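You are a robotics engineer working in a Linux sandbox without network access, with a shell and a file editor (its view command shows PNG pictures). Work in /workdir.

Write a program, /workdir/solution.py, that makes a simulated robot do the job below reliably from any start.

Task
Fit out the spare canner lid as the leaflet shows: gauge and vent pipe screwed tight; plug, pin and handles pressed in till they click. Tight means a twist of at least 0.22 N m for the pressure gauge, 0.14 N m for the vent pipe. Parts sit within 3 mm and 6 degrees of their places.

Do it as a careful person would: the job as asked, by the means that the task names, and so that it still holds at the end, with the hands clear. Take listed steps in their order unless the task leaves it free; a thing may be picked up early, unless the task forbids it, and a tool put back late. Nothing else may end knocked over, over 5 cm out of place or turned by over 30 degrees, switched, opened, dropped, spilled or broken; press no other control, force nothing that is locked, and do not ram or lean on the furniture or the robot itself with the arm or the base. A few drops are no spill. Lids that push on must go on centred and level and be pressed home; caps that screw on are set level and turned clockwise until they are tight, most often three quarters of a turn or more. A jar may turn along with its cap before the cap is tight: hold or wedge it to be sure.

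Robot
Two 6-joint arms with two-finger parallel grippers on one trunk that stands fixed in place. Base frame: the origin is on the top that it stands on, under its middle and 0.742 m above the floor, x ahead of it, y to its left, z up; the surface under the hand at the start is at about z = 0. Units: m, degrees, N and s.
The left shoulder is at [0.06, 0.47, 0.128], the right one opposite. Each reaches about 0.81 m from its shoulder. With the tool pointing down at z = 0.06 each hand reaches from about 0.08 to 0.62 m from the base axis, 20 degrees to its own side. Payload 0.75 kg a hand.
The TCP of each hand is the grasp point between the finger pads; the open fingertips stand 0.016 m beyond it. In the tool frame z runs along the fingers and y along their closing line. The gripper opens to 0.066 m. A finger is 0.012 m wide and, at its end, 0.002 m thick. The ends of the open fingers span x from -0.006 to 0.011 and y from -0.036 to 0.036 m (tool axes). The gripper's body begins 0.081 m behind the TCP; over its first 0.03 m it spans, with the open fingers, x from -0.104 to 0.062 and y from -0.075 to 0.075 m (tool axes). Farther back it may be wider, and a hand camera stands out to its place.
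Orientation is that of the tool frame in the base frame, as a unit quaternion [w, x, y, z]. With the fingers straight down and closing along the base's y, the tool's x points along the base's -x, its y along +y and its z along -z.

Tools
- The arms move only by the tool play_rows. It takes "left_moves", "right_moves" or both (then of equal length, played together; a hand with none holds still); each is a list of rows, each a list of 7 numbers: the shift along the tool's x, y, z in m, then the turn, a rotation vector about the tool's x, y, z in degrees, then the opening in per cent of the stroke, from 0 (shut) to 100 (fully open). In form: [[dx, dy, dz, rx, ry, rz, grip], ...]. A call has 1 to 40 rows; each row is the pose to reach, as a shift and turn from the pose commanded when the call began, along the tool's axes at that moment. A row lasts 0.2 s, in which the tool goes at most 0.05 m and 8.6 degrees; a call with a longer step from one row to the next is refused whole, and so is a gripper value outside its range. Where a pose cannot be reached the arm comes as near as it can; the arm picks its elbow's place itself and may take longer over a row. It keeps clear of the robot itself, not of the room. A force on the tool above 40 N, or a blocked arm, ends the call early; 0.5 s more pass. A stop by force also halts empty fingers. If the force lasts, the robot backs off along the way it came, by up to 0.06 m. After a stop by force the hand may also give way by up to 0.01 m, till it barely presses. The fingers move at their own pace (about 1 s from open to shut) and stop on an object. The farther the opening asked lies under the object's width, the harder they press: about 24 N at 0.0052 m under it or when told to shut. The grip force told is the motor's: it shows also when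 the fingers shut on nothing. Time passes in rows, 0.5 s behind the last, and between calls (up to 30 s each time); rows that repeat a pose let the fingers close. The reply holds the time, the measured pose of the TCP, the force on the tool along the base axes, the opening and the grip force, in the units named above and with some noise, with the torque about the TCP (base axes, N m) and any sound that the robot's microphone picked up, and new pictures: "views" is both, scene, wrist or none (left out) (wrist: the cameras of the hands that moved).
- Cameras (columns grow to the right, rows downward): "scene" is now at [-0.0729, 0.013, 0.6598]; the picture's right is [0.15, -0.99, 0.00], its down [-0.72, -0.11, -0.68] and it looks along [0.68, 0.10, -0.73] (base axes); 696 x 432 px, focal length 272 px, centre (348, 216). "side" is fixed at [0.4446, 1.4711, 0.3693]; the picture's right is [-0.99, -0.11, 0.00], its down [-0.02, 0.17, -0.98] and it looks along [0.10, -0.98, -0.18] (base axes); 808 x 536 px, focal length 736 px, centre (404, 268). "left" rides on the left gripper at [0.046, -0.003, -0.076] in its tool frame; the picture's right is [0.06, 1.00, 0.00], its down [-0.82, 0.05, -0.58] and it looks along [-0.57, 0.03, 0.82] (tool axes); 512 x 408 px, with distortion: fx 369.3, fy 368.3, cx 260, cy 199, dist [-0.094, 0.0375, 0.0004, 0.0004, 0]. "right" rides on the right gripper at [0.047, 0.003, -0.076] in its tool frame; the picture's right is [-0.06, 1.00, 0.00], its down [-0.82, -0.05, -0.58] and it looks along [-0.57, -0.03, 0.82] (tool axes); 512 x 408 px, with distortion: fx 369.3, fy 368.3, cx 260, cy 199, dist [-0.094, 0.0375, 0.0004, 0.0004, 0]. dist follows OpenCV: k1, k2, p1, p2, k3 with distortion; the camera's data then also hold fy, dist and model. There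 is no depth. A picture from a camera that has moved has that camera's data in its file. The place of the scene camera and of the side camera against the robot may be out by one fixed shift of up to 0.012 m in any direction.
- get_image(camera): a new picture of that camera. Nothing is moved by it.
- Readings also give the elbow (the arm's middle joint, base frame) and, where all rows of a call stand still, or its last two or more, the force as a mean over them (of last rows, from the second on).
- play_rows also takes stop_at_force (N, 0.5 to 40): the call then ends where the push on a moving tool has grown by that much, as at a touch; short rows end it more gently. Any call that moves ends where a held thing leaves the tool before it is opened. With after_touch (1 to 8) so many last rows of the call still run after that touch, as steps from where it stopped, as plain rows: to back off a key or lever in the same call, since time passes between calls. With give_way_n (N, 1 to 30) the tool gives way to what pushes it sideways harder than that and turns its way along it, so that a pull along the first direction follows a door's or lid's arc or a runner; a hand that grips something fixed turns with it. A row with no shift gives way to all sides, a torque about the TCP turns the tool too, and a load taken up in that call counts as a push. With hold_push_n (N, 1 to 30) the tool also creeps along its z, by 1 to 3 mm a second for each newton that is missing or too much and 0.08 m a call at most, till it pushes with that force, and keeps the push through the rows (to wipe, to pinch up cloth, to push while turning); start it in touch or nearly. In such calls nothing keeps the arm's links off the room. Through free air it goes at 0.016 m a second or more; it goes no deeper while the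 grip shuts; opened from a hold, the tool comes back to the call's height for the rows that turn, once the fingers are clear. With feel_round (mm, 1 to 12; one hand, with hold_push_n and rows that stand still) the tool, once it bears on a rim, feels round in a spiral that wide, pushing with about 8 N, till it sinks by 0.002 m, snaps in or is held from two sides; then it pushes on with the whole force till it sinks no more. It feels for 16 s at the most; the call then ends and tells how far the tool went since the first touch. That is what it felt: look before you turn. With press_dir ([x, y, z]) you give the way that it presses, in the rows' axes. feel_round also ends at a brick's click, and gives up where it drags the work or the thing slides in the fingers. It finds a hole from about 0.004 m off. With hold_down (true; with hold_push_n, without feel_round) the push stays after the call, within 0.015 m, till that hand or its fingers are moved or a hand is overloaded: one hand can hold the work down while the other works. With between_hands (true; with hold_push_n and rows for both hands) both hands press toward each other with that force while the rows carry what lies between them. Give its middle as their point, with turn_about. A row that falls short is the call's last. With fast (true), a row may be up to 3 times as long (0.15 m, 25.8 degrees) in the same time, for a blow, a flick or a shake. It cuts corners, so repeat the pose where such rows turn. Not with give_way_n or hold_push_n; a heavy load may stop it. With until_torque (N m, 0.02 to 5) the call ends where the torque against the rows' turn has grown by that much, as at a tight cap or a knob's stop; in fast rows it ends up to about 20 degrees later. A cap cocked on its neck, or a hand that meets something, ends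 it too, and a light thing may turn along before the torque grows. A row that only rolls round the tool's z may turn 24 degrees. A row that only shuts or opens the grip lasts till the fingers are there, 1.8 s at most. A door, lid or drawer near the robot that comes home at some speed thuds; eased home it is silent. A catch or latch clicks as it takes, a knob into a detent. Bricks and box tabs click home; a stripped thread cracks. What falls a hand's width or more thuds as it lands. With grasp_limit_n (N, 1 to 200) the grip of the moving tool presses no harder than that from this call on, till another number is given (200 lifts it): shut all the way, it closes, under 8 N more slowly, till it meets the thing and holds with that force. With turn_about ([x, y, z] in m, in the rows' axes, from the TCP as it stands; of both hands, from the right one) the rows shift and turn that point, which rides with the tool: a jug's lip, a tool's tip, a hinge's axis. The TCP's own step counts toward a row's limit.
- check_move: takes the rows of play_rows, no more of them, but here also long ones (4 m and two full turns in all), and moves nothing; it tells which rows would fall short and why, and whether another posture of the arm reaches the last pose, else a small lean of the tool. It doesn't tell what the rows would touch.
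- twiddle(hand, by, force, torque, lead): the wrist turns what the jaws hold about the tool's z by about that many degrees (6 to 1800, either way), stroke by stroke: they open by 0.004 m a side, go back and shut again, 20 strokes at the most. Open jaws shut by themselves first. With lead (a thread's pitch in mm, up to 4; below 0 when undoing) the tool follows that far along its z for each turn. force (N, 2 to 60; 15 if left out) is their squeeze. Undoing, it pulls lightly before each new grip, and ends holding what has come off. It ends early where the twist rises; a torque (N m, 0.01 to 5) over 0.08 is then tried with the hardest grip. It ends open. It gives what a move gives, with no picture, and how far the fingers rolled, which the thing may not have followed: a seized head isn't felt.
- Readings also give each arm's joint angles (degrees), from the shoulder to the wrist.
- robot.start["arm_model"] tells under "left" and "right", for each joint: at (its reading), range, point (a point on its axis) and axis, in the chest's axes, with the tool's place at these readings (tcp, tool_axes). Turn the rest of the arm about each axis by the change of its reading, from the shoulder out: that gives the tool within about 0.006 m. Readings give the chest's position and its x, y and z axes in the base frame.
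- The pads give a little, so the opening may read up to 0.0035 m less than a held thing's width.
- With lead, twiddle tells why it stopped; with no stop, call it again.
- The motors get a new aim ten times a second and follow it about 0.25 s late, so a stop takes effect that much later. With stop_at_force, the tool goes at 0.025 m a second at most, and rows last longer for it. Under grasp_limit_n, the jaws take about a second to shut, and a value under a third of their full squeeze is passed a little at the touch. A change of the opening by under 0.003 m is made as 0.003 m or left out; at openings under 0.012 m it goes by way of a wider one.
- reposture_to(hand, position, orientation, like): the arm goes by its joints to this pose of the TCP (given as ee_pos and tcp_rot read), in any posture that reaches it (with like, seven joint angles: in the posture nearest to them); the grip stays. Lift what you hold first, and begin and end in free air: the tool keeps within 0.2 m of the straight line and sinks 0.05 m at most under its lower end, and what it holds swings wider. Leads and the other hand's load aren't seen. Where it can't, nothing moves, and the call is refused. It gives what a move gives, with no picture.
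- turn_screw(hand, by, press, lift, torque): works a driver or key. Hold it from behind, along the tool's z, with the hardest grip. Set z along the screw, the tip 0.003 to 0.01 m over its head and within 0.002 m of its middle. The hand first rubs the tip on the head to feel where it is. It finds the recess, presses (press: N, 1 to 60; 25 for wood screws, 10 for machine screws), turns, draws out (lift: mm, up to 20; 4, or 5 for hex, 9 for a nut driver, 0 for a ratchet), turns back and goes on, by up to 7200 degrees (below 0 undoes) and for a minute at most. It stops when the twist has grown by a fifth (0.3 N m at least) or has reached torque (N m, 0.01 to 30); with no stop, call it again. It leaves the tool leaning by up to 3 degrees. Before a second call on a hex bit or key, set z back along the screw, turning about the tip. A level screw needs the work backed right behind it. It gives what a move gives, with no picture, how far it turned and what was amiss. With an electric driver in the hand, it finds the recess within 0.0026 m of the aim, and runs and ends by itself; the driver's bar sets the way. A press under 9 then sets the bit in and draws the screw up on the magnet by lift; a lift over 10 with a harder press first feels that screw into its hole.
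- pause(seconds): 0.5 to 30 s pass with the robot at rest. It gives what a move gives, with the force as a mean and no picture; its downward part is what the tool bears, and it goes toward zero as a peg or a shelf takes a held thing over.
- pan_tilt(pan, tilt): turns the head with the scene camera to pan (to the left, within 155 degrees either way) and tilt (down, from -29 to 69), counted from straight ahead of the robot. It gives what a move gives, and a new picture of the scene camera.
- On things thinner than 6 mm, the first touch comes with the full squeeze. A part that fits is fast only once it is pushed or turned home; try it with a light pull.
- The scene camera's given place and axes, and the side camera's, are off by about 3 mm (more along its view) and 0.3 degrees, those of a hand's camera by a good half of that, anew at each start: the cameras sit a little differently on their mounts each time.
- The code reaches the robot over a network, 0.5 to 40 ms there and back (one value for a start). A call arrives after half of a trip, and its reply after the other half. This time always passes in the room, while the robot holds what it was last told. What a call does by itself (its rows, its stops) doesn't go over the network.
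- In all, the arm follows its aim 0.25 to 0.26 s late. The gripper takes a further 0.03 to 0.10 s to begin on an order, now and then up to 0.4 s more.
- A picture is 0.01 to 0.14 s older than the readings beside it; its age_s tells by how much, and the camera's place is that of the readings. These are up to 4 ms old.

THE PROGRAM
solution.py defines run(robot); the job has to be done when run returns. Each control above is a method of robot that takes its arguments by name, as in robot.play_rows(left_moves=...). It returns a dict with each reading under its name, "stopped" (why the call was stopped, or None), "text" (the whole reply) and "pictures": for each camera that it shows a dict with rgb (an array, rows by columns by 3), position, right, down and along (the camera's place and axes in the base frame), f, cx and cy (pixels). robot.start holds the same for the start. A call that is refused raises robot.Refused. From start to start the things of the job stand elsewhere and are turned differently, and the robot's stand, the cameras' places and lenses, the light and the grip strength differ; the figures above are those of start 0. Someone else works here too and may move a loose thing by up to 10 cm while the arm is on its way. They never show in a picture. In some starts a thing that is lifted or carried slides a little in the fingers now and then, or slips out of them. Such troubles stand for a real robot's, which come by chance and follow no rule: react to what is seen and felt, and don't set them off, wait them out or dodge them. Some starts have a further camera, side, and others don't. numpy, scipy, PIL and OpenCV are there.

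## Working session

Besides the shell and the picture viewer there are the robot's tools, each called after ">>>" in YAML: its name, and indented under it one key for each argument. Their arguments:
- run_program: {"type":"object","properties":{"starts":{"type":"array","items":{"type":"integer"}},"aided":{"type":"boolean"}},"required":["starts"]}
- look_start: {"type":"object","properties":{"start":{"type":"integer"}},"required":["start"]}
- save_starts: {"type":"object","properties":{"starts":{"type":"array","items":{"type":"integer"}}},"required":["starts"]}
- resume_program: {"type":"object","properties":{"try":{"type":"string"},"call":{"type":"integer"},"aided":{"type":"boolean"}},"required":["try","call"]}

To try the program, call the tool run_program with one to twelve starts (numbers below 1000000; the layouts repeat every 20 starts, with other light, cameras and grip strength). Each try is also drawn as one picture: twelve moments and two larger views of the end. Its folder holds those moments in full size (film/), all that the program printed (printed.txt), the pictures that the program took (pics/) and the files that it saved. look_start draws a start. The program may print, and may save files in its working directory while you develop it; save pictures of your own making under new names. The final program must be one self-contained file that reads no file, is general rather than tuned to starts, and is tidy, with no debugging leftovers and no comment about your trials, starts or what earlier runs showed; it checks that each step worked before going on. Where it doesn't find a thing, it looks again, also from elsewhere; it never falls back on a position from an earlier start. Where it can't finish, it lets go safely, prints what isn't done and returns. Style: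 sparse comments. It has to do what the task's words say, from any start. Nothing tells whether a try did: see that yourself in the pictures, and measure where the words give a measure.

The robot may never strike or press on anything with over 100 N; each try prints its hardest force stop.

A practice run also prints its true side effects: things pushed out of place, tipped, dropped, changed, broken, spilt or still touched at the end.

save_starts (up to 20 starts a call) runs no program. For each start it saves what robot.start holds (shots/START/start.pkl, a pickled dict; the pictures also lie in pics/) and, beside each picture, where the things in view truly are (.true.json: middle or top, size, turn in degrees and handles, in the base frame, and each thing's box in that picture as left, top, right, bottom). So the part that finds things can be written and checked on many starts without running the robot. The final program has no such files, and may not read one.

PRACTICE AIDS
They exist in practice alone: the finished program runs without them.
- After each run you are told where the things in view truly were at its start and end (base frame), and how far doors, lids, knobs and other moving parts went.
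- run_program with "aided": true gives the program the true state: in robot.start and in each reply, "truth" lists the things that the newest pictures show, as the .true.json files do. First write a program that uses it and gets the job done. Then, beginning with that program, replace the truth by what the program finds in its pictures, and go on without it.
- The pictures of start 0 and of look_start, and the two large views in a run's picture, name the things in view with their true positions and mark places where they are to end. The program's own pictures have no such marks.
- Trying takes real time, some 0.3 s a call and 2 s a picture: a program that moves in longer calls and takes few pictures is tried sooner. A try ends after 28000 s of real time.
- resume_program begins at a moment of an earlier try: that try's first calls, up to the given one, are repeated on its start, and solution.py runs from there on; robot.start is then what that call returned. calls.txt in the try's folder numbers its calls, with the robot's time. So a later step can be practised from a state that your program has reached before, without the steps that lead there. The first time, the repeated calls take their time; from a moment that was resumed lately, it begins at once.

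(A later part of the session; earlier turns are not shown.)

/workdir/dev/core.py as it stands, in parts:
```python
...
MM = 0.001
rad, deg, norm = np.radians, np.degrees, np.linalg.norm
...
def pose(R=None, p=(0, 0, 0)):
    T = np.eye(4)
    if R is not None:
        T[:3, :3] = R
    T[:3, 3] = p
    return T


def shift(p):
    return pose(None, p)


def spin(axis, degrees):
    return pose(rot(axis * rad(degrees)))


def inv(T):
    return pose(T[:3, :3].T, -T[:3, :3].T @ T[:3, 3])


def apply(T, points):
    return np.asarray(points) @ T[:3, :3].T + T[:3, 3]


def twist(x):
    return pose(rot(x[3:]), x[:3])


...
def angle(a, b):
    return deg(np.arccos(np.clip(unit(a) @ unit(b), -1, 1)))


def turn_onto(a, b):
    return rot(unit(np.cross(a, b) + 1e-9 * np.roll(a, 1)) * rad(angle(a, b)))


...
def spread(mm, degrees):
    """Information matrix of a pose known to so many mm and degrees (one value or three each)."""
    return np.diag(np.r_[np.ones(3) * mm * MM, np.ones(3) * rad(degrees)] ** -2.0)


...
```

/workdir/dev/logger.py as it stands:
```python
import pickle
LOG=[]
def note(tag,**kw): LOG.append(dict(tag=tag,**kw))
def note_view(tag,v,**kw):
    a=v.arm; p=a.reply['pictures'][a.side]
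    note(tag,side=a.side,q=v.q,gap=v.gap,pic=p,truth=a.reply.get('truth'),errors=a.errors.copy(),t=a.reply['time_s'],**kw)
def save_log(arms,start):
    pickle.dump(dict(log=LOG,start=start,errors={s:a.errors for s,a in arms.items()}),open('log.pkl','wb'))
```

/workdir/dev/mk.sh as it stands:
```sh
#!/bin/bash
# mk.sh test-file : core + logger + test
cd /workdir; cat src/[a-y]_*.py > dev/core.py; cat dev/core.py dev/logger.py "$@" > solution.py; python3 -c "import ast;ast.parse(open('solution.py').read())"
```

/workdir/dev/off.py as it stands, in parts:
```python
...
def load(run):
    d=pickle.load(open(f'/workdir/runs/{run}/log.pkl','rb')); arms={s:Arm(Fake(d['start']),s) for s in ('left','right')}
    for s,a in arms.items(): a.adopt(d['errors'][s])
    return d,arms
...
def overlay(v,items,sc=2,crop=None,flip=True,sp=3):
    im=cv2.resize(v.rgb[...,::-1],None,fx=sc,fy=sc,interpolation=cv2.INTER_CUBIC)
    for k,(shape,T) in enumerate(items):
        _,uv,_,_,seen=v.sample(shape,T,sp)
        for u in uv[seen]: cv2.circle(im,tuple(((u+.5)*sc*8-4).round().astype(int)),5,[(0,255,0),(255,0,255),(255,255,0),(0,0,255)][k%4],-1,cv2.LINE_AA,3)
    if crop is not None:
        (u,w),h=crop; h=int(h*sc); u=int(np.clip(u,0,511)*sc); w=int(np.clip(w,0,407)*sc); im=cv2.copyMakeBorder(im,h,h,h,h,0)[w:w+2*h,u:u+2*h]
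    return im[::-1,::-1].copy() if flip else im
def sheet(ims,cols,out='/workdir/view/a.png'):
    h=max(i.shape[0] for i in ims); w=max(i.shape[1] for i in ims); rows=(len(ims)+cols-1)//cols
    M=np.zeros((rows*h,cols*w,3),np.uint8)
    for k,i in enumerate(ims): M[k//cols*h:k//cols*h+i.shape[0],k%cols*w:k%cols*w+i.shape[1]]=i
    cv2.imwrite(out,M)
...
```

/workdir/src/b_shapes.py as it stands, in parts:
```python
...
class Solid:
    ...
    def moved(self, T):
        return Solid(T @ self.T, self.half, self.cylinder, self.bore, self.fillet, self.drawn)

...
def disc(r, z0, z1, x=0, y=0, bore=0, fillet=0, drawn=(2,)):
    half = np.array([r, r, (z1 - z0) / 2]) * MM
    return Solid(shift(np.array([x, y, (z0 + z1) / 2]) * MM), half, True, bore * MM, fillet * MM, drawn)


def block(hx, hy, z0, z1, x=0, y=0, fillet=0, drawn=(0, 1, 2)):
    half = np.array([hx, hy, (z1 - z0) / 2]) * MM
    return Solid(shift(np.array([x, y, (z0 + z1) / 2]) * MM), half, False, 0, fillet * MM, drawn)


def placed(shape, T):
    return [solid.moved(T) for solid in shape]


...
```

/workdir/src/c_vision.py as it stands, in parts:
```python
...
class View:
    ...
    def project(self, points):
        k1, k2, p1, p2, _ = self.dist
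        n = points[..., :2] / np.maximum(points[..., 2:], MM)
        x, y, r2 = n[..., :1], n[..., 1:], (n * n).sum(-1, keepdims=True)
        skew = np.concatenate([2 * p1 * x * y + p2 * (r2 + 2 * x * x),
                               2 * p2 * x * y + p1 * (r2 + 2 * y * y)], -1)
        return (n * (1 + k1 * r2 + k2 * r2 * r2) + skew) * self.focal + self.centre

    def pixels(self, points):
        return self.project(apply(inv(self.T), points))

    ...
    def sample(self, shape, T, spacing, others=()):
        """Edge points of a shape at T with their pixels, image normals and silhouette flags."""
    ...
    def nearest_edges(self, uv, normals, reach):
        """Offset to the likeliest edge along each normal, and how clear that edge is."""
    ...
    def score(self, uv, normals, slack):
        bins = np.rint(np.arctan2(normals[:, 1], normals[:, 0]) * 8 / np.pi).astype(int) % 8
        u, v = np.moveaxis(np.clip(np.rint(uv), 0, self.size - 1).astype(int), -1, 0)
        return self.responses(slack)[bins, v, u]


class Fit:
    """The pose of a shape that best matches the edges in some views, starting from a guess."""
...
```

View /workdir/view/a.png

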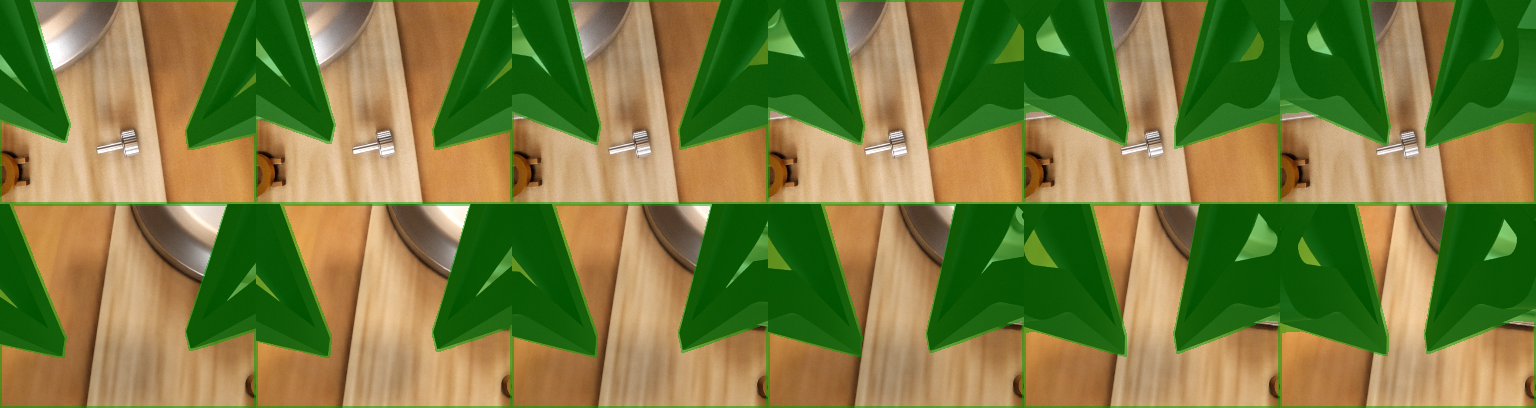

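```bash
cd /workdir && cat >> src/c_vision.py <<'E'
def search(shape, turns, views, centre, reach, others=(), floor=None, keep=6):
    """Likely poses of a shape whose middle is within reach of a point, for the given turns of it."""
    step = 2.5 * min(norm(view.T[:3, 3] - centre) / view.focal[0] for view in views)
    slack = 2
    across = [np.arange(-(r // step), r // step + 1) * step for r in reach]
    places = centre + np.stack(np.meshgrid(*across, indexing='ij'), -1).reshape(-1, 3)
    scores = np.zeros((len(turns), len(places)))
    for view in views:
        middle = view.pixels(centre)
        cells, index = np.unique(np.rint((view.pixels(places) - middle) / 2), axis=0, return_inverse=True)
        for k, R in enumerate(turns):
            _, uv, normals, outer, _ = view.sample(shape, pose(R, centre), 5)
            weight = np.where(outer, 1, 0.6)
            match = view.score(uv + 2 * cells[:, None], normals, slack) @ weight
            scores[k] += (match / (weight.sum() + 5))[index.ravel()]
    best = scores.argmax(1)
    order = np.argsort(-scores.max(1))
    return [pose(turns[k], places[best[k]]) for k in order[:keep]]


E
dev/mk.sh dev/t1.py; cat > dev/dims.py <<'E'
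from off import *
from scipy.optimize import least_squares
def hexnut(af,z0,z1): return [block(af/2,af/2/3**.5,z0,z1,drawn=(1,2)).moved(spin(Z,a)) for a in (0,60,120)]
def hexnut2(af,z0,z1): return placed(hexnut(af,z0,z1),spin(Z,30))
M={'vent pipe':([13.5,15,4,3.5,40,.7],lambda p:[disc(p[0],0,p[1],bore=p[2],fillet=p[5]),disc(p[3],p[1]-1,p[4],fillet=.7)]),
'safety plug':([5,8,11,19,1.2],lambda p:[disc(p[0],0,p[1]+2,fillet=1.5),disc(p[2],p[1],p[3],fillet=p[4])]),
'lock pin':([3.7,8,7.5,25,1.5,2.5],lambda p:[disc(p[0],0,p[1]+3,fillet=p[5]),disc(p[2],p[1],p[3],fillet=p[4])]),
'regulator weight':([21,4.5,6.5,12.5,28,8.5,36,10.5,50,3],lambda p:[disc(p[0],0,p[1],bore=p[2]),disc(p[3],p[1],p[4],fillet=1.2),disc(p[5],p[4]-2,p[6]+3,fillet=1),disc(p[7],p[6],p[8],fillet=p[9])]),
'lid handle':([45,15,14,22,3,45,15],lambda p:[block(p[0],p[1],0,p[2]),block(p[5],p[6],p[2],p[3],fillet=p[4])]),
'pressure gauge':([19,15,5.5,28,11,50,1],lambda p:HEX(p[0],0,p[1])+[disc(p[2],p[1],p[5]-p[3]+1),disc(p[3],-p[4],p[4],fillet=p[6]).moved(shift(Z*p[5]*MM)@spin(X,90))]),
'gauge washer':([13.5,4,5.3],lambda p:[disc(p[0],0,p[1],bore=p[2])]),
}
HEX=hexnut
def dirs(n):
    k=np.arange(n)+.5; z=1-2*k/n; a=k*2.39996; return np.c_[np.sqrt(1-z*z)*np.cos(a),np.sqrt(1-z*z)*np.sin(a),z]
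def turns(name,tilt):
    if name=='pressure gauge': return [(spin(Z,a)@spin(X,t)@spin(Z,r))[:3,:3] for a in range(0,360,12) for t in (78,90,102) for r in (-12,0,12)]
    if name=='lid handle': return [(spin(Z,a)@spin(Y,t)@spin(X,r+r0))[:3,:3] for a in range(0,360 if tilt>60 else 180,10) for t in (-12,0,12) for r in (-10,0,10) for r0 in ([90] if tilt>60 else [0])]
    return [turn_onto(Z,d) for d in dirs(300) if abs(angle(d,Z)-tilt)<12]
name=sys.argv[1]; p0,make=M[name]; p=np.array(p0,float); H={'vent pipe':40,'safety plug':19,'lock pin':25,'regulator weight':50,'lid handle':22,'pressure gauge':78,'gauge washer':4}[name]
if len(sys.argv)>3: HEX=hexnut2
inst=[]
for run in sys.argv[2].split(','):
    d,arms=load(run); lid=[np.array(t['centre']) for t in d['start']['truth'] if t['name']=='spare canner lid'][0]*[1,1,0]
    for t in d['start']['truth']:
        if t['name']!=name: continue
        c=np.array(t['centre'])-lid; vs=[view(e,arms) for e in d['log'] if e['tag']==name]; vs=[v for v in vs if norm(v.T[:3,3]-c)<.22]
        if len(vs)<2: continue
        sh=placed(make(p),shift(-Z*H/2*MM)); t0=time.time()
        fits=[Fit(sh,T,vs,spread(5,10),slop=1.5) for T in search(sh,turns(name,t['tilt']),vs,c,[.006]*3)]; f=max(fits,key=lambda f:f.quality)
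        print(run,[round(f.quality,2) for f in fits],((f.T[:3,3]-c)*1e3).round(1),t['tilt'],angle(f.T[:3,2],Z).round(1),round(time.time()-t0,1)); inst.append([vs,f.T@shift(-Z*H/2*MM),np.zeros((len(vs),2))])
n=len(p)
for it in range(8):
    rows=[];rhs=[]; N=n+sum(6+2*len(i[0]) for i in inst); o=n
    sh=make(p)
    for vs,T,dr in inst:
        for j,v in enumerate(vs):
            Mx=inv(v.T)@T; eye=inv(Mx)[:3,3]; pts,uv,nr,outer,seen=v.sample(sh,T,2); pts,uv,nr=pts[seen],uv[seen],nr[seen]
            off,cl=v.nearest_edges(uv+dr[j],nr,4 if it<4 else 2); w=np.sqrt(cl/(1+(off/.8)**2))
            J=np.zeros((len(uv),N))
            for k in range(n):
                q=p.copy(); q[k]+=.05; p2,uv2,_,_,_=v.sample(make(q),T,2); from scipy.spatial import cKDTree
                dd,ii=cKDTree(p2).query(pts); J[:,k]=np.where(dd<.00012,((uv2[ii]-uv)*nr).sum(1)/.05,0)
            for k in range(6): J[:,o+k]=((v.project(apply(Mx@twist(np.eye(6)[k]*1e-5),pts))-uv)*nr).sum(1)/1e-5
            J[:,o+6+2*j:o+8+2*j]=nr; rows.append(J*w[:,None]); rhs.append(off*w)
        o+=6+2*len(vs)
    A=np.vstack(rows); b=np.concatenate(rhs); pr=np.r_[np.full(n,1.),np.concatenate([np.r_[np.diag(spread(3,3)),np.full(2*len(i[0]),2.)] for i in inst])]
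    cur=np.r_[p-p0,np.concatenate([np.r_[np.zeros(6),i[2].ravel()] for i in inst])]
    Hs=A.T@A+np.diag(pr); x=np.linalg.solve(Hs,A.T@b-pr*cur); p+=x[:n]; o=n
    for i in inst: i[1]=i[1]@twist(x[o:o+6]); i[2]+=x[o+6:o+6+2*len(i[0])].reshape(-1,2); o+=6+2*len(i[0])
print(name,p.round(2),np.sqrt(np.diag(np.linalg.inv(Hs))[:n]).round(2),'slop',np.abs(np.vstack([i[2] for i in inst])).mean().round(2))
h={'lid handle':130,'pressure gauge':110,'regulator weight':80}.get(name,55)
ims=[overlay(v,[(make(p),shift(v.T[:3,:2]@dr[j]*norm(v.T[:3,3]-T[:3,3])/369)@T)],150/h,(v.pixels(apply(T,Z*H/2*MM)),h),sp=4) for vs,T,dr in inst for j,v in enumerate(vs)]
sheet(ims[:6],6,'view/d_%s.png'%name.split()[1])
E
for n in "vent pipe" "safety plug" "lock pin" "regulator weight" "lid handle" "pressure gauge" "gauge washer"; do python3 dev/dims.py "$n" 009_start0,009_start4,009_start8 2>&1 | tail -8; done; python3 - <<'E'
import cv2,numpy as np
ims=[cv2.imread(f'/workdir/view/d_{n}.png') for n in 'pipe plug pin weight handle gauge'.split()]
cv2.imwrite('/workdir/view/a.png',np.vstack([cv2.copyMakeBorder(i,0,0,0,1800-i.shape[1],0) for i in ims]))
E
```

```text
009_start4 [np.float64(0.6), np.float64(0.5), np.float64(0.43), np.float64(0.4), np.float64(0.36), np.float64(0.3)] [ 0.4 -0.6  0. ] 110 110.1 0.7
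009_start8 [np.float64(0.53), np.float64(0.48), np.float64(0.39), np.float64(0.39), np.float64(0.31), np.float64(0.35)] [-0.5  0.2 -1.5] 85 88.1 0.7
vent pipe [13.45 13.65  4.01  3.32 39.68  0.25] [0.04 0.08 0.1  0.03 0.12 0.15] slop 0.38
009_start4 [np.float64(0.94), np.float64(0.94), np.float64(0.94)] [ 1.4 -0.7 -0.3] 0 1.4 0.3
009_start8 [np.float64(0.93), np.float64(0.93), np.float64(0.92)] [ 0.3 -1.1 -1.6] 0 1.3 0.2
safety plug [ 5.    7.28 10.99 18.67  1.56] [1.   0.44 0.03 0.34 0.52] slop 0.3
009_start4 [np.float64(0.76), np.float64(0.81), np.float64(0.82), np.float64(0.82), np.float64(0.42), np.float64(0.49)] [ 0.8 -1.   0.5] 90 91.7 0.6
009_start8 [np.float64(0.78), np.float64(0.78), np.float64(0.79), np.float64(0.59), np.float64(0.49), np.float64(0.6)] [-0.6 -1.7  0.1] 90 91.3 0.5
lock pin [ 3.99  7.31  7.42 25.26  1.88  2.99] [0.04 0.14 0.03 0.14 0.17 0.35] slop 0.3
009_start4 [np.float64(0.62), np.float64(0.51), np.float64(0.44)] [-0.4  1.   2. ] 0 1.5 0.3
009_start8 [np.float64(0.54), np.float64(0.39), np.float64(0.29), np.float64(0.33), np.float64(0.32), np.float64(0.31)] [ 0.7 -0.1  0.8] 101 101.3 0.9
regulator weight [20.95  4.13  7.36 12.89 27.55  8.05 36.16 10.66 50.3   3.22] [0.03 0.06 0.07 0.04 0.11 0.08 0.21 0.04 0.18 0.34] slop 0.39
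009_start4 [np.float64(0.73), np.float64(0.66), np.float64(0.56), np.float64(0.43), np.float64(0.44), np.float64(0.41)] [-0.3  0.3 -0.1] 0 1.0 2.2
009_start4 [np.float64(0.86), np.float64(0.65), np.float64(0.69), np.float64(0.54), np.float64(0.59), np.float64(0.45)] [ 0.9 -1.1  0.1] 0 1.2 2.1
009_start8 [np.float64(0.59), np.float64(0.39), np.float64(0.49), np.float64(0.49), np.float64(0.42), np.float64(0.41)] [ 0.5 -1.3 -1. ] 90 90.7 3.8
009_start8 [np.float64(0.48), np.float64(0.48), np.float64(0.38), np.float64(0.42), np.float64(0.36), np.float64(0.41)] [ 0.5  1.4 -1.9] 12 14.6 2.0
lid handle [44.91 14.93 13.63 20.81  1.37 44.63 14.65] [0.04 0.02 0.04 0.05 0.08 0.04 0.02] slop 0.57
009_start4 [np.float64(0.59), np.float64(0.55), np.float64(0.4), np.float64(0.47), np.float64(0.47), np.float64(0.43)] [ 1.1 -1.5 -0.6] 79 79.2 1.9
pressure gauge [20.04 14.1   5.91 27.79 11.17 50.13  1.97] [0.08 0.1  0.11 0.06 0.22 0.11 0.39] slop 0.4
009_start4 [np.float64(0.86), np.float64(0.87), np.float64(0.87)] [ 0.9 -0.5  1.6] 0 0.4 0.2
009_start8 [np.float64(0.85), np.float64(0.85), np.float64(0.85)] [-0.5 -0.7  0.8] 0 0.4 0.2
gauge washer [13.56  4.05  5.53] [0.03 0.08 0.03] slop 0.26
```

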